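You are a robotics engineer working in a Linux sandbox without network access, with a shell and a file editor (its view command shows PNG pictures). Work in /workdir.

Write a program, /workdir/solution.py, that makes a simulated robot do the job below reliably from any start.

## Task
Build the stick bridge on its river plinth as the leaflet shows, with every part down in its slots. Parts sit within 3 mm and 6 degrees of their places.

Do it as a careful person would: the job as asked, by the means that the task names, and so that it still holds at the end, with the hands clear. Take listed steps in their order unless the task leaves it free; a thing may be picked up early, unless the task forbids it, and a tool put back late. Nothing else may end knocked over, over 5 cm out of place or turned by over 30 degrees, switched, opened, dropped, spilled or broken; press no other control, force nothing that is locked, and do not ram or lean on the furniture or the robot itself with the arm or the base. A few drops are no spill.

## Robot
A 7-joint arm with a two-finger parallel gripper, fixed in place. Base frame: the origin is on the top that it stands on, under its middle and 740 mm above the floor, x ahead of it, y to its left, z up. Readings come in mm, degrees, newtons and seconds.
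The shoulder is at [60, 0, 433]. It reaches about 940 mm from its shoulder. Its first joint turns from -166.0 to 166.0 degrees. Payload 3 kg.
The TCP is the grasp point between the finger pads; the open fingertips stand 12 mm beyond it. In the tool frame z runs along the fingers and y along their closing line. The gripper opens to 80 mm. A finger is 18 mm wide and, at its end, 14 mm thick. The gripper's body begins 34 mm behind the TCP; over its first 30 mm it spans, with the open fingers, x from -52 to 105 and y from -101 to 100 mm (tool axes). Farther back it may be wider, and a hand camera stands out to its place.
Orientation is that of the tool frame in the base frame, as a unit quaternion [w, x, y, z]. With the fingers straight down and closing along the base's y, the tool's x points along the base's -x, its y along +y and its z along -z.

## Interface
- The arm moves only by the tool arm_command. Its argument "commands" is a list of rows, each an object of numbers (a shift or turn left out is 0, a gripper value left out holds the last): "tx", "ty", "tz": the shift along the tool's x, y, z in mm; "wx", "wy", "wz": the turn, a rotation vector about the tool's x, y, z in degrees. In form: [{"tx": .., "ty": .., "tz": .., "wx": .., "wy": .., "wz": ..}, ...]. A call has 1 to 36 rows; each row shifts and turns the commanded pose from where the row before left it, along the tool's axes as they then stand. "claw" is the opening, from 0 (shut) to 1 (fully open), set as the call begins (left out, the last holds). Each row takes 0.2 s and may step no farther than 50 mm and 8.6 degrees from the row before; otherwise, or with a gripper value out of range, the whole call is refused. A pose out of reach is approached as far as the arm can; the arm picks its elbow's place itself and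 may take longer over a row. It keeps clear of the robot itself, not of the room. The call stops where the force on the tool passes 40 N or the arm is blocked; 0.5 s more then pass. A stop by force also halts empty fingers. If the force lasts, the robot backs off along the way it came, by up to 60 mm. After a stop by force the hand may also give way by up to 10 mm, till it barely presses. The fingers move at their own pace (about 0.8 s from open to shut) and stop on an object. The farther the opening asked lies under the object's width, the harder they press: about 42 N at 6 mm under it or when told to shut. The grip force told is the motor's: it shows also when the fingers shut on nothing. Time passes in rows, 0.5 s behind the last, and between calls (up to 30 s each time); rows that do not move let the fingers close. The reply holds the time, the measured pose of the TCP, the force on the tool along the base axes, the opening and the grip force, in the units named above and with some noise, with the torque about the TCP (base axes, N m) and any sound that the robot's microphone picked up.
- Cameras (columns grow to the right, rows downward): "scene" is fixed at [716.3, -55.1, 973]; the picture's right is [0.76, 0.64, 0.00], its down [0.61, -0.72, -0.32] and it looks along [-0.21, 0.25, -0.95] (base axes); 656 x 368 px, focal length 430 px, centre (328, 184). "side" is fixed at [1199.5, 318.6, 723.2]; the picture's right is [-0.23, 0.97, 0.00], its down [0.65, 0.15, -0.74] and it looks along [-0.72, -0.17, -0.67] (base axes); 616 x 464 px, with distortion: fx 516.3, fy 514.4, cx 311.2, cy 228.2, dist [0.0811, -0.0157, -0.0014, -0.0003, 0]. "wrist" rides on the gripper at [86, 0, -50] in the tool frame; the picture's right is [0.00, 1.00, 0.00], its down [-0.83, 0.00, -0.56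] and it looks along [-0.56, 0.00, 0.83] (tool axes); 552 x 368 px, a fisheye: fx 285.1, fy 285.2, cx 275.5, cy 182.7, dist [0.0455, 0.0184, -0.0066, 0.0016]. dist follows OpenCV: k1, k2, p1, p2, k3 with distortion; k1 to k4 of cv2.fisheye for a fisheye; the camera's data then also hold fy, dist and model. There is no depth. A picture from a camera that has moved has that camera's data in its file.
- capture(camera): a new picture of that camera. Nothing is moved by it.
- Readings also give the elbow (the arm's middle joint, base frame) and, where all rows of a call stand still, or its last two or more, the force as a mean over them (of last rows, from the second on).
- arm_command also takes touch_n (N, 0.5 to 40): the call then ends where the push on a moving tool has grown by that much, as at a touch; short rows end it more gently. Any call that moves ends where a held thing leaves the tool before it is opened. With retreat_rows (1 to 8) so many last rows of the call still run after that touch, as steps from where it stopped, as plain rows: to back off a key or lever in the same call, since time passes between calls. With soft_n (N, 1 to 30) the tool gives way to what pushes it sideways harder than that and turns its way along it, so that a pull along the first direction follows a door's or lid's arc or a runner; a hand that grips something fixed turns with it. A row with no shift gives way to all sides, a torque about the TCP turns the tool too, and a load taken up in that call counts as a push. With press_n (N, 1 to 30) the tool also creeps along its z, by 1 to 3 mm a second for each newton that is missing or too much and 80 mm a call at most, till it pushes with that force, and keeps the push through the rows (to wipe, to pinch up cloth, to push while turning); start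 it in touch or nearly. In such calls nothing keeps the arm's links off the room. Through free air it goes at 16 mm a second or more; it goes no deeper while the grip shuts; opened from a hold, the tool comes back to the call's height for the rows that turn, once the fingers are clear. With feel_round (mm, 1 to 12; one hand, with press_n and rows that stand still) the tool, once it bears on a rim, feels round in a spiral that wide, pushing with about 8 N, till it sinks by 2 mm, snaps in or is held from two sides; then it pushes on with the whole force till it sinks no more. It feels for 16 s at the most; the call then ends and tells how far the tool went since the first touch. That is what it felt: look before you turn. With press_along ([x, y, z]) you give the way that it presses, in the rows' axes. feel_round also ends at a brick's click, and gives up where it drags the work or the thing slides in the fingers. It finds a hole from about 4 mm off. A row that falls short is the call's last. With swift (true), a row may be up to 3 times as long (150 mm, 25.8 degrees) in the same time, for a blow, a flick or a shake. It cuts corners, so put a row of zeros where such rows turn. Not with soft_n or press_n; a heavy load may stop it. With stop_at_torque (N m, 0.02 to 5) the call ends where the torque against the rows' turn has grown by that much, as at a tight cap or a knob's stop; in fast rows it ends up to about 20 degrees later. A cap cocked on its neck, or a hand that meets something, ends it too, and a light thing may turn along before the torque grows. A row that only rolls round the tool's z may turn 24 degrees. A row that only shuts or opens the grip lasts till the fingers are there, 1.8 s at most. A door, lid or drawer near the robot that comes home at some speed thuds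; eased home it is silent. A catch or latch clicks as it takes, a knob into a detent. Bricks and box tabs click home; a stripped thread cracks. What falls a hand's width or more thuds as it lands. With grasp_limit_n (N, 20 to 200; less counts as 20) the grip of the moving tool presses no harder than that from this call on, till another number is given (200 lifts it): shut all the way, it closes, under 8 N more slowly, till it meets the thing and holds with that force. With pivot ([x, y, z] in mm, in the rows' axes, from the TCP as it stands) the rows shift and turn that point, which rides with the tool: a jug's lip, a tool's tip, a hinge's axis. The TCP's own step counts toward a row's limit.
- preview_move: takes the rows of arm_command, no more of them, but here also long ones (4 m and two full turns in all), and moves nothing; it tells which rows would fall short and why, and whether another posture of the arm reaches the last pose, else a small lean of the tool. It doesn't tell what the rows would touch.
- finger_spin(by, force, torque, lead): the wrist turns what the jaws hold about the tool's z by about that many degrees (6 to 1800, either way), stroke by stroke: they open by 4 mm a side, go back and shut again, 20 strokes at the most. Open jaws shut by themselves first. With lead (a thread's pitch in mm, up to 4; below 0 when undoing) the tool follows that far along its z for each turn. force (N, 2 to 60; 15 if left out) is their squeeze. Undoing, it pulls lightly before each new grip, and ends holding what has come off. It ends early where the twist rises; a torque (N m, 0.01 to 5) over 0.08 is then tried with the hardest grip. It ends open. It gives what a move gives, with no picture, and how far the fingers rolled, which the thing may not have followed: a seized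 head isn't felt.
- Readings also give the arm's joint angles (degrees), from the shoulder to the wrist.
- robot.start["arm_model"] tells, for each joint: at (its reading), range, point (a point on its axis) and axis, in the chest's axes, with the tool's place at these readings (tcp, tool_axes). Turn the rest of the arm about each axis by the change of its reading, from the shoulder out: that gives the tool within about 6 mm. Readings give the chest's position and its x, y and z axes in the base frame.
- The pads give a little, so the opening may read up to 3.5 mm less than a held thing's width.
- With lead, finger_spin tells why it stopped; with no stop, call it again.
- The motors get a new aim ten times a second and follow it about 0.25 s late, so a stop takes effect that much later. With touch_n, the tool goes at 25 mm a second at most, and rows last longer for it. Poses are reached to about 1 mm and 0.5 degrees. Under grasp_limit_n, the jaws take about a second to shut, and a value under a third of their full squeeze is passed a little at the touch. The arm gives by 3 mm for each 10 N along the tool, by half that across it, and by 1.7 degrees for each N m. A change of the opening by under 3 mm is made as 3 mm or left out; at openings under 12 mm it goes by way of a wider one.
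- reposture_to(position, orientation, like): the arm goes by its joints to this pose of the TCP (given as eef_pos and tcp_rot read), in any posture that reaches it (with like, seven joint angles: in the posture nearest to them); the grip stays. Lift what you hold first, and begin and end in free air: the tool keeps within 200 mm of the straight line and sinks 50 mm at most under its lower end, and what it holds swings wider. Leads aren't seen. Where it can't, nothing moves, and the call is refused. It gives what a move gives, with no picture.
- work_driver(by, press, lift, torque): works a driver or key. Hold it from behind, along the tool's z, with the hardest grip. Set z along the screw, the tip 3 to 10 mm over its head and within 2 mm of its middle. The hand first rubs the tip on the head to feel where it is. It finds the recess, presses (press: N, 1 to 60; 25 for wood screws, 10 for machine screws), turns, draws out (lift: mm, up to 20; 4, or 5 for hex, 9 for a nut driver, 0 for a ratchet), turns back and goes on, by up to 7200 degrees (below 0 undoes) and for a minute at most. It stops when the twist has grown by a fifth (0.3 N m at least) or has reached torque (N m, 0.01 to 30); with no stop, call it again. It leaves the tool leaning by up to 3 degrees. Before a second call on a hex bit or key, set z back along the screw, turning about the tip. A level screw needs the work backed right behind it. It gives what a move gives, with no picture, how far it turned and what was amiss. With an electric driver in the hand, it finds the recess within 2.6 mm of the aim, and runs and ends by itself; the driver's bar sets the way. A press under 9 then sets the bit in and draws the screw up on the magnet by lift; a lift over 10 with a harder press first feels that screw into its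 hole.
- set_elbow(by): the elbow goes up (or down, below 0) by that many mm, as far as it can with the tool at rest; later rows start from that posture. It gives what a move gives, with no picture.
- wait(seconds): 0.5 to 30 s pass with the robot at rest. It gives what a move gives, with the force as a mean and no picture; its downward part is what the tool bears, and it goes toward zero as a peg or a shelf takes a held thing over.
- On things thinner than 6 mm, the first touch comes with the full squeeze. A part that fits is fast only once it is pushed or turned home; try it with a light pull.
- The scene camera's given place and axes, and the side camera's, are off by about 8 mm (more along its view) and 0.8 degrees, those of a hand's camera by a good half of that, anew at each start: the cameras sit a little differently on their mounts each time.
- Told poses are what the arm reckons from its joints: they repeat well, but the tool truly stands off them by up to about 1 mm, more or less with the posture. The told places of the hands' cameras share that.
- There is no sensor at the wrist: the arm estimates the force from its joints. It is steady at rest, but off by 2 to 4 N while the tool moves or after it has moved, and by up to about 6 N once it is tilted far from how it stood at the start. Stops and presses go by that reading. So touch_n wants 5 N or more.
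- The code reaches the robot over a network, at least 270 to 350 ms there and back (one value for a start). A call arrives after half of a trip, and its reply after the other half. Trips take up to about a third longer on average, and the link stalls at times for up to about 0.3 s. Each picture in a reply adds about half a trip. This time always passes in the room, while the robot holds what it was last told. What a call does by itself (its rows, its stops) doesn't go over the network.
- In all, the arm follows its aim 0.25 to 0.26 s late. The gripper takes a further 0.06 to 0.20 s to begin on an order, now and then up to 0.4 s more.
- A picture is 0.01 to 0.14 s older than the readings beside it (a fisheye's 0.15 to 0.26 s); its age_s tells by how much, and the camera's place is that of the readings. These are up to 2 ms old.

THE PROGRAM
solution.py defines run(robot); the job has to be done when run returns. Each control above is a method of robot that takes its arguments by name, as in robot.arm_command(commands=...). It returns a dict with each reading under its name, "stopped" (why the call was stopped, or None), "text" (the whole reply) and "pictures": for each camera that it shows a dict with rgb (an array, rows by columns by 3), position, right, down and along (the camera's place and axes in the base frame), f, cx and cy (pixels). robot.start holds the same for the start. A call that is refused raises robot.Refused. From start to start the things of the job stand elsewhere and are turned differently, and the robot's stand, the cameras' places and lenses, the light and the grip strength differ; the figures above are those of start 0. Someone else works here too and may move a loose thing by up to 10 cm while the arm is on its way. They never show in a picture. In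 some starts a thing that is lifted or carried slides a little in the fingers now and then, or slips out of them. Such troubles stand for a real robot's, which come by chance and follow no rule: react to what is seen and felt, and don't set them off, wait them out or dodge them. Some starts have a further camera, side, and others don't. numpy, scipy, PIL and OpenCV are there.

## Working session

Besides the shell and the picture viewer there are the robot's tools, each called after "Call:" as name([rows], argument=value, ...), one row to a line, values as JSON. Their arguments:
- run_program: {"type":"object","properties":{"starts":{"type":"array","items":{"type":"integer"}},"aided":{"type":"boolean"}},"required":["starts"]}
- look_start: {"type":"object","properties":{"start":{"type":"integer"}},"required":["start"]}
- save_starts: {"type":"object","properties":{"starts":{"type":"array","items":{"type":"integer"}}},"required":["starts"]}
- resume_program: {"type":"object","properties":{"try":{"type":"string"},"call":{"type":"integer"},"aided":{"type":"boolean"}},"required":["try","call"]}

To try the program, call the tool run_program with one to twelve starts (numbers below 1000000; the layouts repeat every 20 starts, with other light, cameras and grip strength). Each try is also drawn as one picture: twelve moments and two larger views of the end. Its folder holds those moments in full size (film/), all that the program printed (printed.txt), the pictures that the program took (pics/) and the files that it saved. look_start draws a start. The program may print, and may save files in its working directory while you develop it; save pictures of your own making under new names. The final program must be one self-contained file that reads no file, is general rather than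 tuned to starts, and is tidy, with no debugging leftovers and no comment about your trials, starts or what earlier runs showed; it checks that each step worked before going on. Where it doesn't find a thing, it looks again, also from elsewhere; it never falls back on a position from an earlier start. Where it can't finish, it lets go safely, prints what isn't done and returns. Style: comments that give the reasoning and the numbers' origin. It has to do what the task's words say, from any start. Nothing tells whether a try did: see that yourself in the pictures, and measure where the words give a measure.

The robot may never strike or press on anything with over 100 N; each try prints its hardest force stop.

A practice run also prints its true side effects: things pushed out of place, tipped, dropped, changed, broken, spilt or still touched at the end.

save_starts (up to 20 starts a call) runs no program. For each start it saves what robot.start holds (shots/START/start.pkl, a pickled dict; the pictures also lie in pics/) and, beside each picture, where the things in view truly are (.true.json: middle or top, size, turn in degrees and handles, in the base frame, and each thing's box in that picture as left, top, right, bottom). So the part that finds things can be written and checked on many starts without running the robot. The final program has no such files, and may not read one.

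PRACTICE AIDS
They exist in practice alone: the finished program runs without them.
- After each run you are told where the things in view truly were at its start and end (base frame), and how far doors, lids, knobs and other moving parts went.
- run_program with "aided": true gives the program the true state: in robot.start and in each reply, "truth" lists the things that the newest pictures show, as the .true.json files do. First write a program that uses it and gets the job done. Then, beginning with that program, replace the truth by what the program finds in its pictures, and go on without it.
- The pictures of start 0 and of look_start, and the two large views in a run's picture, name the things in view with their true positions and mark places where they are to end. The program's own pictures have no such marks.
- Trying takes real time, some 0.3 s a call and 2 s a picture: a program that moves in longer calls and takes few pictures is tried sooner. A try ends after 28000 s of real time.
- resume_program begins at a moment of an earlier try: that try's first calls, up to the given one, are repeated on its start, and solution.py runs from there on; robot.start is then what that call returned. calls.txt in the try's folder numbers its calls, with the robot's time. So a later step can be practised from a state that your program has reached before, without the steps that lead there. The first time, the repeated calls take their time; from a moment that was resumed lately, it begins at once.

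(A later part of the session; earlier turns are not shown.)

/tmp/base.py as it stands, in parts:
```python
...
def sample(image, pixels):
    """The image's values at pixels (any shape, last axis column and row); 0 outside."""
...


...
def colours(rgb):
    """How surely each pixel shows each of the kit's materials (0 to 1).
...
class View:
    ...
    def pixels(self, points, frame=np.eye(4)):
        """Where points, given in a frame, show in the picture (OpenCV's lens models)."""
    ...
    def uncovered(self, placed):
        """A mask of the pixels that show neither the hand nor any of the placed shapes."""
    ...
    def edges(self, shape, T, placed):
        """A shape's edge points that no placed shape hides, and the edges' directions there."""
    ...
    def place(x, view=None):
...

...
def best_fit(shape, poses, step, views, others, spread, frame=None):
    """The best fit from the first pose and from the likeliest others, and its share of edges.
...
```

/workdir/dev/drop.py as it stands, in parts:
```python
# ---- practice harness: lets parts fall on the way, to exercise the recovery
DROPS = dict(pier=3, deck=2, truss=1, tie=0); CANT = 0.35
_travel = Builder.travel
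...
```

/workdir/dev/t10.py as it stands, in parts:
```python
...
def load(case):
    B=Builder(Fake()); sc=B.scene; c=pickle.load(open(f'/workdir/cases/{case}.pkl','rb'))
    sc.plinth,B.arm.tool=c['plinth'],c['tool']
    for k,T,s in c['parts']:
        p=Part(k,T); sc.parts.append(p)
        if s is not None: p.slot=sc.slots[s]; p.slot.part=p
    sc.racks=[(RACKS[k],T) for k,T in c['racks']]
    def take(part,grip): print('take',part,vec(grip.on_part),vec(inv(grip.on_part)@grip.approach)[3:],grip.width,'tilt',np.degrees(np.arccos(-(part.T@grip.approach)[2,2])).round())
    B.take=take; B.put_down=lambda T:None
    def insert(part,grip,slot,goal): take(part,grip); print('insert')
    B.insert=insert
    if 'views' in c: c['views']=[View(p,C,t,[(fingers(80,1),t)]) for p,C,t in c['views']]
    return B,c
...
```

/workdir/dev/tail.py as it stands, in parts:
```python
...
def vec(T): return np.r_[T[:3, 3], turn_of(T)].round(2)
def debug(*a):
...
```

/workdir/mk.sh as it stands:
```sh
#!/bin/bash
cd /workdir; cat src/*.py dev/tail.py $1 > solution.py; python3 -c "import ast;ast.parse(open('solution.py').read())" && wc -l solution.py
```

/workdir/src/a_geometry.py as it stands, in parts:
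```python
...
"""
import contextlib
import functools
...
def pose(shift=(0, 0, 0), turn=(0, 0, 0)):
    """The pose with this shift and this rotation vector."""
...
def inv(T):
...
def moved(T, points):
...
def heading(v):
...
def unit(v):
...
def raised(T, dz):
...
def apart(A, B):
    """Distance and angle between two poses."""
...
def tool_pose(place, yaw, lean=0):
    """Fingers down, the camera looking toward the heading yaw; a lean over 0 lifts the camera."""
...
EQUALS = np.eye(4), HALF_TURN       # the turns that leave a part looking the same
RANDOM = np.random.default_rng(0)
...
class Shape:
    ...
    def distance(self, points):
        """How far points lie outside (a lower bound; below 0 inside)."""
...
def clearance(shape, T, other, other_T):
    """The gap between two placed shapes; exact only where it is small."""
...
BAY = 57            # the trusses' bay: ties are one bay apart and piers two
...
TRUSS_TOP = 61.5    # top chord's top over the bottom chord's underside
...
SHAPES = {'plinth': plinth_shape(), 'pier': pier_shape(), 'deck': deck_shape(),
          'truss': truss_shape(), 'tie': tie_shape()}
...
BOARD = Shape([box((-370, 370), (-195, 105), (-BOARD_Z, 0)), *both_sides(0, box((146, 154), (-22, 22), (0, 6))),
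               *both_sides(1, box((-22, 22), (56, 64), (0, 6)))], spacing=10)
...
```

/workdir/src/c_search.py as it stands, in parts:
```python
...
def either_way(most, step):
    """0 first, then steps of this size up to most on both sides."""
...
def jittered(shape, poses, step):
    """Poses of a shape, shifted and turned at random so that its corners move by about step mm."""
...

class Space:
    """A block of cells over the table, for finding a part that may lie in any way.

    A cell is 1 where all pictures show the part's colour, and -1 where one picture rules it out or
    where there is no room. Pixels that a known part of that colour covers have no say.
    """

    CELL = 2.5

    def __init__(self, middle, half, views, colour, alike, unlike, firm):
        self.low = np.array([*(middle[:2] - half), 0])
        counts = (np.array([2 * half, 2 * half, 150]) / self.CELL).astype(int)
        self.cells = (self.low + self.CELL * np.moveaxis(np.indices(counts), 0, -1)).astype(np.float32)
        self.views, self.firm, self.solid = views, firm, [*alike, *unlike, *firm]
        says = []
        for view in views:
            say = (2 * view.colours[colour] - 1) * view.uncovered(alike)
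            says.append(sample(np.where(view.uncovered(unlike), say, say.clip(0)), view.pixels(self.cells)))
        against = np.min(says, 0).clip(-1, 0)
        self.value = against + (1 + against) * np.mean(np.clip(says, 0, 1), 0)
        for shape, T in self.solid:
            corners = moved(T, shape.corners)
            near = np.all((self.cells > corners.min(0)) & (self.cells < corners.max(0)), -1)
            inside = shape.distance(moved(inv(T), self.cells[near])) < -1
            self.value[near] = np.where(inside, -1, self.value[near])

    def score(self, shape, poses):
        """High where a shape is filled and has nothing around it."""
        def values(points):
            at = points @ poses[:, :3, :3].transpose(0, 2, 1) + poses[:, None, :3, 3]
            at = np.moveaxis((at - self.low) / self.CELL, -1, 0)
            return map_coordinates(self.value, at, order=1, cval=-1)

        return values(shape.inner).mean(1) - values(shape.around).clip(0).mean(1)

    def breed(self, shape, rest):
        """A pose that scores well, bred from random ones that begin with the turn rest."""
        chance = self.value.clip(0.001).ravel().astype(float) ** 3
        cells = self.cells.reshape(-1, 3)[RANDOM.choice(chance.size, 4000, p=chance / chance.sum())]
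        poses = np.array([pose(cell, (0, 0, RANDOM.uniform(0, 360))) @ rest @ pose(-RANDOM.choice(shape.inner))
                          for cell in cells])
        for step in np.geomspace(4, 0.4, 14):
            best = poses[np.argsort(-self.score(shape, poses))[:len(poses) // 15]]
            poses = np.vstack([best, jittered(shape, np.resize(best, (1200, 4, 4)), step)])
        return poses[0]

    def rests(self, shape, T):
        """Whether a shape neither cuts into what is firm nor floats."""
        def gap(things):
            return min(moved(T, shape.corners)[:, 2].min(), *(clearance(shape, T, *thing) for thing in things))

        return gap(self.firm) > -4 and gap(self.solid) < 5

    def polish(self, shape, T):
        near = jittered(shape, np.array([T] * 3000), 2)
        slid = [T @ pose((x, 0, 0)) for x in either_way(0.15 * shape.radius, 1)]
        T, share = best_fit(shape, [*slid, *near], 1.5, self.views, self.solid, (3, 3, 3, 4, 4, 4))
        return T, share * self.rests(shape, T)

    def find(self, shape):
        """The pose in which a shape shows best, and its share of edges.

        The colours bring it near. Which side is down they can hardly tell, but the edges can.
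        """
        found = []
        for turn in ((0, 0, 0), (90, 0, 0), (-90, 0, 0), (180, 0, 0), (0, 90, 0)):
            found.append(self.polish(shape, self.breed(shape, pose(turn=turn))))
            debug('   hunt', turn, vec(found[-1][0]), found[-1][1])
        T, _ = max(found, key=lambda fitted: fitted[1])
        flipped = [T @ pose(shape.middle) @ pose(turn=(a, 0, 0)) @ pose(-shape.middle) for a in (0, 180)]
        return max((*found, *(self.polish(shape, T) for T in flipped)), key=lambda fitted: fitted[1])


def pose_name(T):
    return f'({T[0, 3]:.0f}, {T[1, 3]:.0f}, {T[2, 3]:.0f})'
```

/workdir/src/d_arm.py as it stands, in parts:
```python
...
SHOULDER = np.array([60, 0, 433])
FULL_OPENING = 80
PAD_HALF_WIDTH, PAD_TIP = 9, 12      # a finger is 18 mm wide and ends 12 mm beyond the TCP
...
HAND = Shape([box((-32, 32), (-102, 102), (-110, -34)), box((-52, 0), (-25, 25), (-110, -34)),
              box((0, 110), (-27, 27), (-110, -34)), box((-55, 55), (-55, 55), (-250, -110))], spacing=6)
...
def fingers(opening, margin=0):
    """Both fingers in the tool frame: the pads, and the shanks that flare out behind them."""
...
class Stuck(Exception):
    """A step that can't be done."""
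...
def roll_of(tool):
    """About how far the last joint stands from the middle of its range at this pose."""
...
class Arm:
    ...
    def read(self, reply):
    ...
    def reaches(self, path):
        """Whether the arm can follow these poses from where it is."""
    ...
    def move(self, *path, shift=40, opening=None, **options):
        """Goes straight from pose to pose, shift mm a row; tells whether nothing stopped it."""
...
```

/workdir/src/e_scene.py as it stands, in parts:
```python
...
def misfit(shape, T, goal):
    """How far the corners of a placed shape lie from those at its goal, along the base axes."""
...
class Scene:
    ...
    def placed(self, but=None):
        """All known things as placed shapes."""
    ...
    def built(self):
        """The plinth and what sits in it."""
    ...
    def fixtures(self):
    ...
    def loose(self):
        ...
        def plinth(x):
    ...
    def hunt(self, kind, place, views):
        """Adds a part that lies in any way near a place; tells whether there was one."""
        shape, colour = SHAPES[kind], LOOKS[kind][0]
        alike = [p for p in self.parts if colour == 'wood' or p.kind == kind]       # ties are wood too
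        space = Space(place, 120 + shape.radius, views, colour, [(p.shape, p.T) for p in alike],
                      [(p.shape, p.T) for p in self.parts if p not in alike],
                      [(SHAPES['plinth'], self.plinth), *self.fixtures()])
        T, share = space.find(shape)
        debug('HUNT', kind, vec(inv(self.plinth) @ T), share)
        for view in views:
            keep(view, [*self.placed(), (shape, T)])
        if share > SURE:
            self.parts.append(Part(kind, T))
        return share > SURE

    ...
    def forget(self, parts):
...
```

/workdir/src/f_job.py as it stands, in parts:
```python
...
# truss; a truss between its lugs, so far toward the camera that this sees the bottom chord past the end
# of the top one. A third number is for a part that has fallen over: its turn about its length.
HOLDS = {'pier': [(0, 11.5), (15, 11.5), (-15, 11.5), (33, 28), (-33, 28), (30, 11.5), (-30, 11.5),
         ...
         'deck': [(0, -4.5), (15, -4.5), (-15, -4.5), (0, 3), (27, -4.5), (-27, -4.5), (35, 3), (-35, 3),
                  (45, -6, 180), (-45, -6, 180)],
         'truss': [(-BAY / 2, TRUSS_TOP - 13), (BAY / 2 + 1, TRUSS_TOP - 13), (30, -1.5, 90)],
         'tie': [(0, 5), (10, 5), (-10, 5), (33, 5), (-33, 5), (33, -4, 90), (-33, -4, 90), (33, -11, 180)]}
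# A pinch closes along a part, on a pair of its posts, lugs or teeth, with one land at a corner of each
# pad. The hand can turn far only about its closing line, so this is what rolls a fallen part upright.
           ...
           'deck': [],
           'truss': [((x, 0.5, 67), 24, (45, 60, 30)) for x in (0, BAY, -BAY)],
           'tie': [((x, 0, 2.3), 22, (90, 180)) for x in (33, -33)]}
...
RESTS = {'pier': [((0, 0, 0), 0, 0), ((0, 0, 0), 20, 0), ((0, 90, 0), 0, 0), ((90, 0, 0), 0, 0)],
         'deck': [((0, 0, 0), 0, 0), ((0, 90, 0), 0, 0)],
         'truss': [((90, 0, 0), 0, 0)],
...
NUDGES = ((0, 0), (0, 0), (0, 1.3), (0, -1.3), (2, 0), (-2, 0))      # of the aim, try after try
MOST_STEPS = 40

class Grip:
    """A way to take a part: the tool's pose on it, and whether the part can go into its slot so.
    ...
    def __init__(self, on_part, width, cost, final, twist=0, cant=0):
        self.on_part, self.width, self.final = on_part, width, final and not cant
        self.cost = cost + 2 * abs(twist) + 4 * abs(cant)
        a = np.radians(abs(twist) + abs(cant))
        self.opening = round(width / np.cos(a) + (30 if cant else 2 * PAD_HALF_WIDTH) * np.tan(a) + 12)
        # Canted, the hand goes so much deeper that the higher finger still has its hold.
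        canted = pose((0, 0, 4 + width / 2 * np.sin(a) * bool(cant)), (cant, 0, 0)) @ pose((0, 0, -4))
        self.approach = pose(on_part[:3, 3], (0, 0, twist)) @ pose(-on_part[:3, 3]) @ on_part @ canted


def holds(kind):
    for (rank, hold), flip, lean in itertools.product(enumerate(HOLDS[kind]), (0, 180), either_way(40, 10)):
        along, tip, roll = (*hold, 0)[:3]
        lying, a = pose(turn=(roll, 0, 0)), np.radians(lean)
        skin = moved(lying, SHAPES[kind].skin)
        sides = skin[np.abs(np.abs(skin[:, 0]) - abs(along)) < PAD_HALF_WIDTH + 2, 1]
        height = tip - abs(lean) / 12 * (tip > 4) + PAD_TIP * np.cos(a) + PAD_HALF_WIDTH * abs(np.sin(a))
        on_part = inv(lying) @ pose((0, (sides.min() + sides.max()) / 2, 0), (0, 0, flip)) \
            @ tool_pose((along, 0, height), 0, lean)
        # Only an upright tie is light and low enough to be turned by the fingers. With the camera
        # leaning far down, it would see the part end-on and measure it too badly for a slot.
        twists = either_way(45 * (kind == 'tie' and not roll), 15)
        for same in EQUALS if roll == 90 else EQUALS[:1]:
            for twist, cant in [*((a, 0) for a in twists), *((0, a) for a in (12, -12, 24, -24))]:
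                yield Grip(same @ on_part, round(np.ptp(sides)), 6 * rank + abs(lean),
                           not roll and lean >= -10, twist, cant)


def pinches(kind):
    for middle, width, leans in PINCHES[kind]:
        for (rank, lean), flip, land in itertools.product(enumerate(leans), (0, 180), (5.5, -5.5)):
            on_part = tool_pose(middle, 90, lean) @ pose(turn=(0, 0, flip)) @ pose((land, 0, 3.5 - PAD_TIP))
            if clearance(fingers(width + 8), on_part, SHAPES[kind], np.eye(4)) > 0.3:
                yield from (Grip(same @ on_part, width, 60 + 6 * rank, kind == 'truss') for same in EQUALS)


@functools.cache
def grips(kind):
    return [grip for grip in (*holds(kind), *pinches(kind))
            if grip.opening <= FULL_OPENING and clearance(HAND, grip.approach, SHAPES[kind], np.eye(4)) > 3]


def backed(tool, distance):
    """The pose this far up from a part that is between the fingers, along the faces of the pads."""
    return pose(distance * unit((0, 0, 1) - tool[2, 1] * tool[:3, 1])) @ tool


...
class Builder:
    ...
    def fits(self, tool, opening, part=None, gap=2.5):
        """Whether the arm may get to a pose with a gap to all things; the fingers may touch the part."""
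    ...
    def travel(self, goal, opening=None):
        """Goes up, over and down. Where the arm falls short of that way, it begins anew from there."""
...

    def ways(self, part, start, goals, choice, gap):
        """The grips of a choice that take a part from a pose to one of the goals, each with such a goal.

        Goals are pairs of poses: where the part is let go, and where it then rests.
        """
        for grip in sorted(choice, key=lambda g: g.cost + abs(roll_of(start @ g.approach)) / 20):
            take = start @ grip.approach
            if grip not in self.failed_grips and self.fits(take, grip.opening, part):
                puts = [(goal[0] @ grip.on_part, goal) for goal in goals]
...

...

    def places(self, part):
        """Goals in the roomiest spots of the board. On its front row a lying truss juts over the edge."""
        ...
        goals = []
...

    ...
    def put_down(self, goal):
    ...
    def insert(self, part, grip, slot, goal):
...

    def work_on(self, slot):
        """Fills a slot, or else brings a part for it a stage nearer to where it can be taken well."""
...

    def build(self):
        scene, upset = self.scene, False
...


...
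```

```bash
cd /workdir; cat > dev/ed.py <<'E'
def sub(f,a,b,n=1):
    f='/workdir/src/'+f; s=open(f).read(); assert a in s,(f,a); open(f,'w').write(s.replace(a,b,n))
def cut(f,a,b,new):
    f='/workdir/src/'+f; s=open(f).read(); i=s.index(a); j=s.index(b,i); open(f,'w').write(s[:i]+new+s[j:])
E
cd dev; python3 - <<'E'
from ed import *
f='c_search.py'
cut(f,"class Space:","def pose_name(",'''class Space:
    """A block of cells over the table, for finding a part that may lie in any way.

    A cell is 1 where all pictures show the part's colour, and -1 where one picture rules it out or
    where there is no room. Pixels that a known part of that colour covers have no say. Nor has the
    colour where it shows beside the board, for the floor and the leaflet may look like wood.
    """

    CELL = 2.5

    def __init__(self, middle, half, views, colour, alike, unlike, firm, board):
        self.low = np.array([*(middle[:2] - half), 0])
        counts = (np.array([2 * half, 2 * half, 150]) / self.CELL).astype(int)
        self.cells = (self.low + self.CELL * np.moveaxis(np.indices(counts), 0, -1)).astype(np.float32)
        self.views, self.firm, self.solid = views, firm, [*alike, *unlike, *firm]
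        says = []
        for view in views:
            say = (2 * view.colours[colour] - 1) * view.uncovered(alike)
            say = np.where(view.uncovered(unlike), say, say.clip(0))
            say, rays = sample(say, view.pixels(self.cells)), self.cells - view.camera[:3, 3]
            behind = moved(inv(board), self.cells - rays * self.cells[..., 2:] / rays[..., 2:].clip(None, -1))
            over_board = np.all(np.abs(behind - BOARD.middle)[..., :2] < (BOARD.high - BOARD.middle)[:2] + 25, -1)
            says.append(np.where(over_board, say, say.clip(None, 0)))
        against = np.min(says, 0).clip(-1, 0)
        self.value = against + (1 + against) * np.mean(np.clip(says, 0, 1), 0)
        for shape, T in self.solid:
            corners = moved(T, shape.corners)
            near = np.all((self.cells > corners.min(0)) & (self.cells < corners.max(0)), -1)
            inside = shape.distance(moved(inv(T), self.cells[near])) < -1
            self.value[near] = np.where(inside, -1, self.value[near])

    def score(self, shape, poses):
        """High where a shape is filled and has nothing around it."""
        def values(points):
            at = points @ poses[:, :3, :3].transpose(0, 2, 1) + poses[:, None, :3, 3]
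            at = np.moveaxis((at - self.low) / self.CELL, -1, 0)
            return map_coordinates(self.value, at, order=1, cval=-1)

        return values(shape.inner).mean(1) - values(shape.around).clip(0).mean(1)

    def breed(self, shape, rest):
        """A pose that scores well, bred from random ones that begin with the turn rest."""
        chance = self.value.clip(0.001).ravel().astype(float) ** 3
        cells = self.cells.reshape(-1, 3)[RANDOM.choice(chance.size, 4000, p=chance / chance.sum())]
        poses = np.array([pose(cell, (0, 0, RANDOM.uniform(0, 360))) @ rest @ pose(-RANDOM.choice(shape.inner))
                          for cell in cells])
        # A truss nearly covers itself when it is moved by some bays or half bays, or turned over.
        leaps = np.array([pose((x, 0, 0)) @ turn for x in either_way(shape.radius, 2) for turn in overturns(shape)])
        for step in np.geomspace(5, 0.4, 16):
            best = poses[np.argsort(-self.score(shape, poses))[:len(poses) // 15]]
            poses = np.vstack([best, jittered(shape, np.resize(best, (1200, 4, 4)), step), best[0] @ leaps])
        return poses[0]

    def rests(self, shape, T):
        """Whether a shape neither cuts into what is firm nor floats."""
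        def gap(things):
            return min(moved(T, shape.corners)[:, 2].min(), *(clearance(shape, T, *thing) for thing in things))

        return gap(self.firm) > -4 and gap(self.solid) < 5

    def polish(self, shape, T):
        near = jittered(shape, np.array([T] * 3000), 2)
        slid = [T @ pose((x, 0, 0)) for x in either_way(0.15 * shape.radius, 1)]
        T, share = best_fit(shape, [*slid, *near], 1.5, self.views, self.solid, (3, 3, 3, 4, 4, 4))
        return T, share * self.rests(shape, T)

    def find(self, shape):
        """The pose in which a shape shows best, and its share of edges.

        The colours bring it near. Which side is down they can hardly tell, but the edges can.
        """
        found = []
        for turn in ((0, 0, 0), (90, 0, 0), (-90, 0, 0), (180, 0, 0), (0, 90, 0)):
            found.append(self.polish(shape, self.breed(shape, pose(turn=turn))))
            debug('   hunt', turn, vec(found[-1][0]), found[-1][1])
        T, _ = max(found, key=lambda fitted: fitted[1])
        found += [self.polish(shape, T @ turn) for turn in overturns(shape)]
        return max(found, key=lambda fitted: fitted[1])


''')
sub(f,"class Space:",'''def overturns(shape):
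    """No turn, and a half turn about a shape's length."""
    return [pose(shape.middle, (a, 0, 0)) @ pose(-shape.middle) for a in (0, 180)]


class Space:''')
sub('e_scene.py',"*self.fixtures()])","*self.fixtures()], self.plinth)")
E
cat > t12.py <<'E'
from t10 import *
import t10,lib
shares=[]
def dbg(*a):
    if a[0]=='   hunt': shares.append(round(float(a[-1]),2))
    if a[0]=='HUNT': shares.append(('=>',round(float(a[-1]),2)))
lib.debug=dbg
for n in sys.argv[1:]:
    n=n.split('/')[-1].replace('.pkl','')
    B,c=load(n); sc=B.scene; t=time.time(); shares.clear()
    ok=sc.hunt(c['kind'],c['place'],c['views'])
    sh=SHAPES[c['kind']]
    d=None if not ok or c['found'] is None else np.abs(misfit(sh,sc.parts[-1].T,c['found'])).max().round(1)
    print(n[2:],c['kind'],shares,'mid',moved(sc.parts[-1].T,sh.middle).round() if ok else None,'diff',d,'%.0fs'%(time.time()-t),flush=True)
E
python3 t12.py h_024_start100_442 h_024_start100_455 h_024_start100_481 h_024_start100_550 h_024_start100_563 & python3 t12.py h_024_start101_258 h_024_start101_271 h_024_start109_340 h_024_start115_237 h_024_start111_186 > /tmp/o2; wait; cat /tmp/o2
```

```text
024_start100_442 truss [0.24, 0.6, 0.37, 0.21, 0.0, ('=>', 0.6)] mid [347.  48.  39.] diff None 15s
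024_start100_455 truss [0.0, 0.35, 0.36, 0.23, 0.0, ('=>', 0.36)] mid None diff None 14s
024_start100_481 truss [0.0, 0.62, 0.62, 0.2, 0.0, ('=>', 0.62)] mid [348.  48.  39.] diff 72.8 14s
024_start100_550 truss [0.03, 0.69, 0.69, 0.0, 0.0, ('=>', 0.69)] mid [611. 159.  22.] diff None 13s
024_start100_563 truss [0.11, 0.68, 0.68, 0.0, 0.0, ('=>', 0.68)] mid [611. 158.  22.] diff None 14s
024_start101_258 deck [0.23, 0.54, 0.46, 0.24, 0.21, ('=>', 0.64)] mid [436. 229.  63.] diff None 9s
024_start101_271 deck [0.54, 0.63, 0.38, 0.23, 0.0, ('=>', 0.63)] mid [436. 229.  63.] diff None 9s
024_start109_340 truss [0.17, 0.75, 0.75, 0.17, 0.0, ('=>', 0.75)] mid [291. 257.  29.] diff 74.9 15s
024_start115_237 deck [0.74, 0.32, 0.33, 0.74, 0.0, ('=>', 0.74)] mid [340. 167.  30.] diff 0.0 7s
024_start111_186 pier [0.0, 0.79, 0.79, 0.0, 0.0, ('=>', 0.79)] mid [312. 582.  36.] diff 0.0 8s
```

```bash
cd /workdir/dev; python3 - <<'E'
from ed import *
f='f_job.py'
cut(f,"    def ways(","    def places(",'''    def ways(self, part, start, stage):
        """The grips that take a part from a pose to a stage, each with the numbers of such goals."""
        def effort(tool):
            """Turning costs some, and so does a lean; leaning outward, the wrist is near its dead point."""
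            return abs(roll_of(tool)) / 20 + 20 * max(tool[:2, 2] @ unit((tool[:3, 3] - SHOULDER)[:2]), 0)

        for grip in sorted(stage.grips, key=lambda grip: grip.cost + effort(start @ grip.approach)):
            take = start @ grip.approach
            if grip not in self.failed_grips and self.fits(take, grip.opening, part):
                puts = [release @ grip.on_part for release, _ in stage.goals]
                costs = [abs(roll_of(put) - roll_of(take) / 2) + np.linalg.norm(put[:3, 3] - take[:3, 3]) / 5
                         + 100 * put[2, 2] + 5 * effort(put) for put in puts]
                yield from ((grip, k) for k in np.argsort(costs) if self.fits(puts[k], grip.width + 12, part, stage.gap))

    def plan(self, part, start, stage, *later):
        """The grip and the goal of the first such way that the arm says it can go, and go on from."""
        goes_on = functools.cache(lambda k: not later or self.plan(part, stage.goals[k][1], later[0]))
        for grip, group in itertools.groupby(self.ways(part, start, stage), lambda way: way[0]):
            take = start @ grip.approach
            down_and_up = [backed(take, 60), take, raised(take, 60)]
            for _, k in itertools.islice(group, 8):
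                put = stage.goals[k][0] @ grip.on_part
                if self.arm.reaches([*down_and_up, raised(put, 60), put]):
                    if goes_on(k):
                        return grip, stage.goals[k]
                elif not self.arm.reaches(down_and_up):
                    break
        return None

''')
sub(f,"def backed(",'''# One move of a part: the grips to choose from, the goals, and the gap that the hand is to keep there.
# A goal is a pair of poses: where the part is let go, and where it then rests.
Stage = collections.namedtuple('Stage', 'grips goals gap')


def backed(''')
sub('a_geometry.py',"import contextlib","import collections\nimport contextlib")
cut(f,"    def work_on(","    def build(",'''    def relay(self, part, last):
        """Leaves a part on the board so that it needs a move less to its slot; tells if there was a way."""
        places, stages = self.places(part), [last]
        plain = [grip for grip in grips(part.kind) if not grip.cant]
        for _ in range(3):
            goals = [place for place in places if any(self.ways(part, place[1], stages[0]))]
            debug('  relay goals', len(goals), len(places))
            if plan := self.plan(part, part.T, Stage(grips(part.kind), goals, 6), *stages):
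                grip, (release, rest) = plan
                self.take(part, grip)
                debug('RELAY', vec(grip.on_part), vec(inv(self.scene.plinth) @ release))
                self.put_down(release)
                if max(apart(release, rest)) > 1:       # it has yet to settle
                    self.scene.forget([part])
                return True
            stages.insert(0, Stage(plain, goals, 6))
        return False

    def shove(self, part):
        """Pushes a part that no grip gets at toward more room, with shut fingers; tells if it could."""
        arm, scene = self.arm, self.scene
        things, middle = [*scene.placed(part), *scene.racks], moved(part.T, part.shape.middle)
        heights = moved(part.T, part.shape.corners)[:, 2]
        open_board = moved(scene.plinth, np.array([0, -125, 0]))      # the strip in front of the plinth

        def room(shift):
            return min(clearance(part.shape, pose(shift) @ part.T, *thing) for thing in things)

        ways = [pose(turn=(0, 0, a))[:3, 0] for a in range(0, 360, 10)]
        ways = [way for way in ways if min(room(s * way) for s in range(5, SHOVE + 1, 5)) > min(room(0 * way), 0) - 1.5
                and BOARD.distance(moved(inv(scene.plinth), (middle + SHOVE * way) * [(1, 1, 0)]))[0] < 0]
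        ways.sort(key=lambda way: np.linalg.norm(middle + SHOVE * way - open_board) / 5 - room(SHOVE * way))
        for way, z, yaw, lean in itertools.product(
                ways, np.arange(heights.min() + 2, heights.max() - 2, 4), range(0, 360, 45), (0, 20)):
            line = [tool_pose((*(middle + s * way)[:2], z), heading(way) + yaw, lean) @ pose((0, 0, -PAD_TIP))
                    for s in range(-160, SHOVE, 5)]
            first = next((k for k, T in enumerate(line) if clearance(fingers(0), T, part.shape, part.T) < 0), 0)
            line = line[max(first - 2, 0):first + SHOVE // 5]
            if first > 1 and self.fits(line[0], 0) and all(self.fits(T, 0, part) for T in line) \\
                    and arm.reaches([raised(line[0], 40), line[0], line[-1]]):
                debug('SHOVE', part, way, z, yaw, lean)
                self.travel(raised(line[0], 40), 0)
                if arm.move(line[0], touch_n=8):
                    arm.move(line[-1], shift=4, touch_n=8)
                arm.move(raised(arm.tool, 40))
                part.T = pose(SHOVE * way) @ part.T
                scene.forget([part])
                return True
        return False

    def work_on(self, slot):
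        """Fills a slot, or else brings a part for it nearer to where it can be taken well."""
        scene, goal = self.scene, self.scene.goal(slot)
        parts = sorted((p for p in scene.loose() if p.kind == slot.kind), key=lambda p: apart(p.T, goal)[0])
        # A part that has fallen on to the plinth or the bridge is in the way of the others.
        parts = [p for p in parts if any(clearance(p.shape, p.T, *b) < 15 for b in scene.built())] or parts
        last = Stage([g for g in grips(slot.kind) if g.final], [(goal @ same,) * 2 for same in EQUALS], 2.5)
        for (low, high), part in itertools.product(itertools.pairwise((0, 1, 15, 45, np.inf)), parts):
            if plan := self.plan(part, part.T, last._replace(grips=[g for g in last.grips if low <= g.cost < high])):
                grip, (goal, _) = plan
                return self.insert(part, grip, slot, goal)
        if not any(self.relay(part, last) for part in parts) and not any(map(self.shove, parts)):
            raise Stuck(f'no part can be brought to the {slot}')

''')
sub(f,"self.on_part, self.width, self.final = on_part, width, final and not cant","self.on_part, self.width, self.cant, self.final = on_part, width, cant, final and not cant")
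sub(f,"MOST_STEPS = 40","SHOVE = 60\nMOST_STEPS = 40")
sub(f,"(45, -6, 180), (-45, -6, 180)],","(45, -6, 180), (-45, -6, 180), (0, -6, 180)],")
sub(f,"'deck': [((0, 0, 0), 0, 0), ((0, 90, 0), 0, 0)],","'deck': [((0, 0, 0), 0, 0), ((0, 90, 0), 0, 0), ((180, 0, 0), 0, 0)],")
s=open('t10.py').read()
s=s.replace("    B.insert=insert\n","    B.insert=insert; B.travel=lambda *a:None; B.arm.move=lambda *a,**k:True\n")
open('t10.py','w').write(s)
E
python3 t10.py s_024_start111 s_024_start115 h_024_start101_258 & python3 t10.py h_024_start109_340 h_024_start100_550 h_024_start100_442 | grep -v " hunt" > /tmp/o2; wait; cat /tmp/o2
```

```text
pier 792 deck 678 truss 174 tie 1306 0.680281400680542
  relay goals 344 576
  relay goals 574 576
  relay goals 576 576
no part can be brought to the pier at (114, 0, 4) of the plinth
42.5 s
  relay goals 188 336
  relay goals 332 336
take deck at (340, 166, 34) [ 0.    0.   -7.38  0.   10.    0.  ] [-0. -0. -0.] 50 tilt 6.0
RELAY [ 0.    0.   -7.38  0.   10.    0.  ] [ 119.98 -125.      8.07  127.22  127.22    0.21]
13.8 s
   hunt (0, 0, 0) [433.98 230.91  65.71 105.53  94.66  13.47] 0.54
   hunt (90, 0, 0) [434.08 240.01  52.39 -88.81 115.02 -60.96] 0.25
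   hunt (-90, 0, 0) [436.84 239.11  64.75 -90.42 126.82 -47.41] 0.30
   hunt (180, 0, 0) [433.98 230.9   65.71 105.5   94.66  13.47] 0.54
   hunt (0, 90, 0) [456.23 236.56  64.96 -75.59  -1.86 116.92] 0.00
HUNT deck [  58.92    9.73   40.22    6.16   50.21 -134.63] 0.64
take deck at (438, 228, 60) [   0.      0.     16.38   -0.   -170.     -0.  ] [ 0. -0.  0.] 50 tilt 44.0
insert
7.7 s
pier 792 deck 678 truss 174 tie 1306 0.6793663501739502
HUNT truss [-192.52  -33.77    4.23  -63.4    57.22  -69.33] 0.75
  relay goals 6 26
  relay goals 26 26
  relay goals 26 26
no part can be brought to the truss at (0, 33, 34) of the plinth
14.1 s
HUNT truss [  40.81 -185.03    2.72  -87.85  -22.99   22.96] 0.69
  relay goals 6 26
take truss at (640, 151, 22) [ 30.   -10.5   30.75   0.   127.28 127.28] [0. 0. 0.] 62 tilt 0.0
RELAY [ 30.   -10.5   30.75   0.   127.28 127.28] [  15.25 -143.58    3.03  -29.53 -110.32  110.45]
13.6 s
HUNT truss [-209.72  -54.29   20.03   68.42  -71.07  -70.83] 0.60
take truss at (310, 28, 27) [-28.5   0.   60.5   0.  180.    0. ] [0. 0. 0.] 6 tilt 0.0
insert
12.3 s
```

```bash
cd /workdir/dev; cat > t13.py <<'E'
from t10 import *
import lib
lib.debug=lambda *a:None
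np.set_printoptions(precision=1)
for n in sys.argv[1:]:
    B,c=load(n); scene=B.scene
    if 'views' in c: scene.hunt(c['kind'],c['place'],c['views'])
    part=scene.parts[-1]; things=[*scene.placed(part),*scene.racks]
    def room(shift): return min(clearance(part.shape, pose(shift) @ part.T, *thing) for thing in things)
    print(n,vec(inv(scene.plinth)@part.T),moved(part.T,part.shape.corners)[:,2].min(),room(np.zeros(3)))
    print([(a,round(float(min(room(s*(scene.plinth@pose(turn=(0,0,a)))[:3,0]) for s in range(5,61,5))),1)) for a in range(0,360,10)])
E
python3 t13.py s_024_start111 h_024_start109_340
```

```text
s_024_start111 [143.3   1.3  22.5 -79.2  85.1 -65.2] 18.728595356462986 -0.52573395
[(0, -10.1), (10, -10.2), (20, -9.8), (30, -10.0), (40, -9.9), (50, -10.2), (60, -10.0), (70, -3.0), (80, -0.9), (90, -0.5), (100, -3.5), (110, -5.8), (120, -6.4), (130, -6.4), (140, -6.7), (150, -6.7), (160, -6.5), (170, -6.7), (180, -6.5), (190, -6.4), (200, -5.9), (210, -6.6), (220, -6.2), (230, -6.5), (240, -6.6), (250, -6.3), (260, -3.4), (270, -0.5), (280, -2.4), (290, -3.6), (300, -10.5), (310, -10.4), (320, -10.1), (330, -10.1), (340, -10.0), (350, -10.2)]
h_024_start109_340 [-192.5  -33.8    4.2  -63.4   57.2  -69.3] 19.034047997559284 0.28332996
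[(0, -11.0), (10, -11.0), (20, -11.0), (30, -11.0), (40, -11.0), (50, -11.0), (60, -11.0), (70, -11.0), (80, -11.0), (90, -5.5), (100, -6.0), (110, -7.2), (120, -7.8), (130, -7.6), (140, -7.8), (150, -7.8), (160, -7.9), (170, -7.7), (180, -7.7), (190, -7.8), (200, -7.9), (210, -7.8), (220, -7.9), (230, -7.8), (240, -7.3), (250, -7.7), (260, -7.6), (270, -2.4), (280, -3.6), (290, -11.0), (300, -11.0), (310, -11.0), (320, -11.0), (330, -11.0), (340, -11.0), (350, -11.0)]
```

```bash
cd /workdir/dev; python3 - <<'E'
from ed import *
f='f_job.py'
sub(f,"min(room(0 * way), 0) - 1.5","-3")
sub(f,"BOARD.distance(moved(inv(scene.plinth), (middle + SHOVE * way) * [(1, 1, 0)]))[0] < 0]","over_board(moved(inv(scene.plinth), middle + SHOVE * way), -15)]")
sub('c_search.py',"""            over_board = np.all(np.abs(behind - BOARD.middle)[..., :2] < (BOARD.high - BOARD.middle)[:2] + 25, -1)
            says.append(np.where(over_board, say, say.clip(None, 0)))""","""            says.append(np.where(over_board(behind, 25), say, say.clip(None, 0)))""")
open('/workdir/src/a_geometry.py','a').write('''

def over_board(points, margin):
    """Whether points, in the plinth's frame, lie over the board grown by a margin."""
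    return np.all(((points > BOARD.low - margin) & (points < BOARD.high + margin))[..., :2], -1)
''')
cut(f,"# of the top one. A third","# A pinch closes",'''# of the top one. For a part that has fallen over there follow its turn about its length and the width
# that is held, which on a part on its side is counted from its underside.
HOLDS = {'pier': [(0, 11.5), (15, 11.5), (-15, 11.5), (33, 28), (-33, 28), (30, 11.5), (-30, 11.5),
                  (33, -8, 90, 40), (-33, -8, 90, 40), (25, -18.5, 180, 22), (-25, -18.5, 180, 22)],
         'deck': [(0, -4.5), (15, -4.5), (-15, -4.5), (0, 3), (27, -4.5), (-27, -4.5), (35, 3), (-35, 3),
                  (45, -6, 180, 50), (-45, -6, 180, 50), (0, -6, 180, 50)],
         'truss': [(-BAY / 2, TRUSS_TOP - 13), (BAY / 2 + 1, TRUSS_TOP - 13), (30, -1.5, 90, TRUSS_TOP),
                   (-30, -1.5, 90, TRUSS_TOP), (BAY / 2, -1.5, 90, 9), (-BAY / 2, -1.5, 90, 9)],
         'tie': [(0, 5), (10, 5), (-10, 5), (33, 5), (-33, 5),
                 (33, -4, 90, 13), (-33, -4, 90, 13), (33, -11, 180, 12)]}
''')
cut(f,"        along, tip, roll = (*hold","        # Only an upright",'''        along, tip, *fallen = hold
        roll, width = fallen or (0, 2 * SHAPES[kind].high[1])
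        a = np.radians(lean)
        height = tip - abs(lean) / 12 * (tip > 4) + PAD_TIP * np.cos(a) + PAD_HALF_WIDTH * abs(np.sin(a))
        on_part = pose(turn=(-roll, 0, 0)) @ pose((0, -width / 2 * (roll == 90), 0)) \\
            @ tool_pose((along * np.cos(np.radians(flip)), 0, height), flip, lean)
''')
sub(f,"Grip(same @ on_part, round(np.ptp(sides)),","Grip(same @ on_part, round(width),")
sub(f,"""            if clearance(fingers(width + 8), on_part, SHAPES[kind], np.eye(4)) > 0.3:
                yield from""","""            yield from""")
cut(f,"def grips(kind):","# One move of a part",'''def grips(kind):
    """The holds and pinches with which the open hand is clear of the part itself."""
    part = SHAPES[kind], np.eye(4)
    return [grip for grip in (*holds(kind), *pinches(kind)) if grip.opening <= FULL_OPENING
            and clearance(HAND, grip.approach, *part) > 3 and clearance(fingers(grip.opening), grip.approach, *part) > 0.3]


''')
sub(f,"""pose((0, -width / 2 * (roll == 90), 0)) \\
            @ tool_pose((along * np.cos(np.radians(flip)), 0, height), flip, lean)""","""pose((0, -width / 2 * (roll == 90), 0), (0, 0, flip)) \\
            @ tool_pose((along, 0, height), 0, lean)""")
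E
python3 t10.py s_024_start111 & python3 t10.py h_024_start109_340  | grep -v " hunt" > /tmp/o2; wait; cat /tmp/o2
```

```text
pier 792 deck 678 truss 330 tie 1274 1.6377649307250977
  relay goals 344 576
  relay goals 574 576
  relay goals 576 576
SHOVE pier at (310, 563, 42) [1. 0. 0.] 28.73 180 0
49.1 s
pier 792 deck 678 truss 330 tie 1274 1.6457629203796387
HUNT truss [-192.52  -33.77    4.23   58.62   64.96   78.92] 0.75
  relay goals 6 26
  relay goals 26 26
  relay goals 26 26
no part can be brought to the truss at (0, 33, 34) of the plinth
18.4 s
```

```bash
cd /workdir/dev; python3 - <<'E'
from ed import *
f='f_job.py'
sub(f,"'truss': [((x, 0.5, 67), 24, (45, 60, 30)) for x in (0, BAY, -BAY)],","'truss': [((x, 1, 67), 24, (45, 60, 30, 90)) for x in (0, BAY, -BAY)],")
E
python3 t10.py h_024_start109_340  | grep -v " hunt"; cd ..; python3 - <<'E'
s=open('dev/drop.py').read()
s=s.replace("DROPS = dict(pier=3, deck=2, truss=1, tie=0); CANT = 0.35","DROPS = dict(pier=0, deck=0, truss=2, tie=0); CANT = 0.35")
open('dev/drop.py','w').write(s)
E
./mk.sh dev/drop.py
```

```text
pier 792 deck 678 truss 342 tie 1274 1.5328357219696045
HUNT truss [-192.52  -33.77    4.23   58.62   64.96   78.92] 0.75
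  relay goals 6 26
  relay goals 26 26
  relay goals 26 26
no part can be brought to the truss at (0, 33, 34) of the plinth
17.9 s
1666 solution.py
```

Call:
run_program(starts=[100,101,106,109])

```text
start 100: the program ran to its end; ended at 766 s after 424 calls; force stops 0; side effects: tb truss0 on the floor; picture: runs/025_start100/film.png
truly, at the start (base frame, mm): bridge pier middle [489.0, 77.0, 39.0], turned 135.0 degrees; bridge pier middle [573.0, 162.0, 39.0], turned 135.0 degrees; bridge pier middle [658.0, 247.0, 39.0], turned 135.0 degrees; road deck middle [718.0, 325.0, 31.0], turned 135.0 degrees; road deck middle [617.0, 427.0, 31.0], turned 135.0 degrees; side truss middle [358.0, 74.0, 57.0], turned 135.0 degrees; side truss middle [312.0, 28.0, 57.0], turned 135.0 degrees; cross tie middle [766.0, 383.0, 26.0], turned 45.0 degrees; cross tie middle [674.0, 474.0, 26.0], turned 45.0 degrees; cross tie middle [755.0, 464.0, 26.0], turned 45.0 degrees
truly, at the end (base frame, mm): bridge pier middle [401.0, 173.0, 43.0], turned -135.0 degrees; bridge pier middle [482.0, 253.0, 43.0], turned -135.0 degrees; bridge pier middle [563.0, 334.0, 43.0], turned -135.0 degrees; road deck middle [523.0, 294.0, 57.0], turned 45.0 degrees; road deck middle [442.0, 213.0, 57.0], turned 45.0 degrees; side truss middle [1102.0, -330.0, -737.0], turned -20.0 degrees; side truss middle [458.0, 277.0, 83.0], turned 45.0 degrees; cross tie middle [766.0, 383.0, 26.0], turned 45.0 degrees; cross tie middle [674.0, 474.0, 26.0], turned 45.0 degrees; cross tie middle [755.0, 464.0, 26.0], turned 45.0 degrees; river plinth middle [482.0, 254.0, 25.0], turned 45.0 degrees; red craft board middle [513.0, 222.0, 18.0], turned 45.0 degrees; stick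 bridge leaflet middle [253.0, 444.0, 133.0], turned 42.0 degrees
[65] RETRY moved: pier at (659, 246, 18)
[164] RETRY the truss at (421, 207, 149) slipped out of the fingers
[242] RETRY the truss at (567, 89, 114) slipped out of the fingers
[275] RETRY the fingers missed the truss at (570, 74, 22)
[344] RETRY moved: truss at (555, 228, 132)
Not done: not found: truss
calls 424 pictures 112 previews 89 t [765.4] cpu 162

start 101: the program ran to its end; ended at 425 s after 232 calls; force stops 0; side effects: none; picture: runs/025_start101/film.png
truly, at the start (base frame, mm): bridge pier middle [466.0, 453.0, 39.0], turned -45.0 degrees; bridge pier middle [381.0, 368.0, 39.0], turned -45.0 degrees; bridge pier middle [296.0, 283.0, 39.0], turned -45.0 degrees; road deck middle [236.0, 205.0, 31.0], turned -45.0 degrees; road deck middle [338.0, 103.0, 31.0], turned -45.0 degrees; side truss middle [597.0, 457.0, 57.0], turned -45.0 degrees; side truss middle [643.0, 503.0, 57.0], turned -45.0 degrees; cross tie middle [189.0, 148.0, 26.0], turned -135.0 degrees; cross tie middle [281.0, 56.0, 26.0], turned -135.0 degrees; cross tie middle [199.0, 66.0, 26.0], turned -135.0 degrees; stick bridge leaflet middle [761.0, 169.0, 133.0], turned -132.0 degrees; river plinth middle [473.0, 276.0, 25.0], turned -135.0 degrees; red craft board middle [441.0, 308.0, 18.0], turned -135.0 degrees
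truly, at the end (base frame, mm): bridge pier middle [392.0, 195.0, 43.0], turned 45.0 degrees; bridge pier middle [552.0, 357.0, 43.0], turned 45.0 degrees; bridge pier middle [473.0, 276.0, 43.0], turned 45.0 degrees; road deck middle [432.0, 235.0, 57.0], turned -135.0 degrees; road deck middle [513.0, 317.0, 57.0], turned -135.0 degrees; side truss middle [529.0, 184.0, 22.0], turned -117.0 degrees; side truss middle [643.0, 503.0, 57.0], turned -45.0 degrees; cross tie middle [189.0, 148.0, 26.0], turned -135.0 degrees; cross tie middle [281.0, 56.0, 26.0], turned -135.0 degrees; cross tie middle [199.0, 66.0, 26.0], turned -135.0 degrees; river plinth middle [473.0, 276.0, 25.0], turned -135.0 degrees; red craft board middle [441.0, 308.0, 18.0], turned -135.0 degrees; stick bridge leaflet middle [761.0, 169.0, 133.0], turned -132.0 degrees
[32] RETRY the pier at (466, 454, 89) slipped out of the fingers
[187] RETRY the truss at (497, 254, 151) slipped out of the fingers
[214] SHOVE truss at (527, 255, 34) [-0.64 -0.77  0.  ] 20.72 90 0
Not done: no part can be brought to the truss at (0, 33, 34) of the plinth
calls 232 pictures 55 previews 38 t [425.2] cpu 74

start 106: the program ran to its end; ended at 413 s after 216 calls; force stops 0; side effects: none; picture: runs/025_start106/film.png
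truly, at the start (base frame, mm): bridge pier middle [400.0, -241.0, 39.0], turned 90.0 degrees; bridge pier middle [520.0, -241.0, 39.0], turned 90.0 degrees; bridge pier middle [640.0, -241.0, 39.0], turned 90.0 degrees; road deck middle [738.0, -228.0, 31.0], turned 90.0 degrees; road deck middle [738.0, -84.0, 31.0], turned 90.0 degrees; side truss middle [305.0, -151.0, 57.0], turned 90.0 degrees; side truss middle [240.0, -151.0, 57.0], turned 90.0 degrees; cross tie middle [812.0, -221.0, 26.0], turned 0.0 degrees; cross tie middle [812.0, -91.0, 26.0], turned 0.0 degrees; cross tie middle [862.0, -156.0, 26.0], turned 0.0 degrees; stick bridge leaflet middle [562.0, 194.0, 133.0], turned 7.0 degrees; river plinth middle [520.0, -111.0, 25.0], turned 0.0 degrees; red craft board middle [520.0, -156.0, 18.0], turned 0.0 degrees
truly, at the end (base frame, mm): bridge pier middle [406.0, -111.0, 43.0], turned 180.0 degrees; bridge pier middle [520.0, -112.0, 43.0], turned 180.0 degrees; bridge pier middle [634.0, -112.0, 43.0], turned 180.0 degrees; road deck middle [577.0, -112.0, 57.0], turned 0.0 degrees; road deck middle [463.0, -112.0, 57.0], turned 0.0 degrees; side truss middle [487.0, -35.0, 39.0], turned 17.0 degrees; side truss middle [240.0, -151.0, 57.0], turned 90.0 degrees; cross tie middle [812.0, -221.0, 26.0], turned 0.0 degrees; cross tie middle [812.0, -91.0, 26.0], turned 0.0 degrees; cross tie middle [862.0, -156.0, 26.0], turned 0.0 degrees; river plinth middle [520.0, -112.0, 25.0], turned 0.0 degrees; red craft board middle [520.0, -156.0, 18.0], turned 0.0 degrees; stick bridge leaflet middle [562.0, 194.0, 133.0], turned 7.0 degrees
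[139] RETRY the truss at (519, -79, 153) slipped out of the fingers
Not done: not found: truss
calls 216 pictures 56 previews 37 t [412.4] cpu 93

start 109: the program ran to its end; ended at 541 s after 306 calls; force stops 0; side effects: none; picture: runs/025_start109/film.png
truly, at the start (base frame, mm): bridge pier middle [391.0, 300.0, 39.0], turned 180.0 degrees; bridge pier middle [391.0, 420.0, 39.0], turned 180.0 degrees; bridge pier middle [391.0, 540.0, 39.0], turned 180.0 degrees; road deck middle [378.0, 638.0, 31.0], turned 180.0 degrees; road deck middle [234.0, 638.0, 31.0], turned 180.0 degrees; side truss middle [301.0, 205.0, 57.0], turned 180.0 degrees; side truss middle [301.0, 140.0, 57.0], turned 180.0 degrees; cross tie middle [371.0, 712.0, 26.0], turned 90.0 degrees; cross tie middle [241.0, 712.0, 26.0], turned 90.0 degrees; cross tie middle [306.0, 762.0, 26.0], turned 90.0 degrees; stick bridge leaflet middle [-4.0, 470.0, 133.0], turned 83.0 degrees; river plinth middle [261.0, 420.0, 25.0], turned 90.0 degrees
truly, at the end (base frame, mm): bridge pier middle [262.0, 307.0, 43.0], turned -90.0 degrees; bridge pier middle [262.0, 421.0, 43.0], turned -90.0 degrees; bridge pier middle [262.0, 535.0, 43.0], turned -90.0 degrees; road deck middle [262.0, 478.0, 57.0], turned 90.0 degrees; road deck middle [261.0, 364.0, 57.0], turned 90.0 degrees; side truss middle [294.0, 420.0, 83.0], turned -90.0 degrees; side truss middle [229.0, 420.0, 83.0], turned -90.0 degrees; cross tie middle [371.0, 712.0, 26.0], turned 90.0 degrees; cross tie middle [241.0, 712.0, 26.0], turned 90.0 degrees; cross tie middle [306.0, 762.0, 26.0], turned 90.0 degrees; river plinth middle [262.0, 421.0, 25.0], turned 90.0 degrees; red craft board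 middle [306.0, 420.0, 18.0], turned 90.0 degrees; stick bridge leaflet middle [-4.0, 470.0, 133.0], turned 83.0 degrees
[48] RETRY moved: pier at (391, 421, 19)
[167] RETRY the truss at (265, 331, 150) slipped out of the fingers
[239] RETRY the truss at (377, 381, 155) slipped out of the fingers
Not done: harness done
calls 306 pictures 71 previews 46 t [540.9] cpu 70
```

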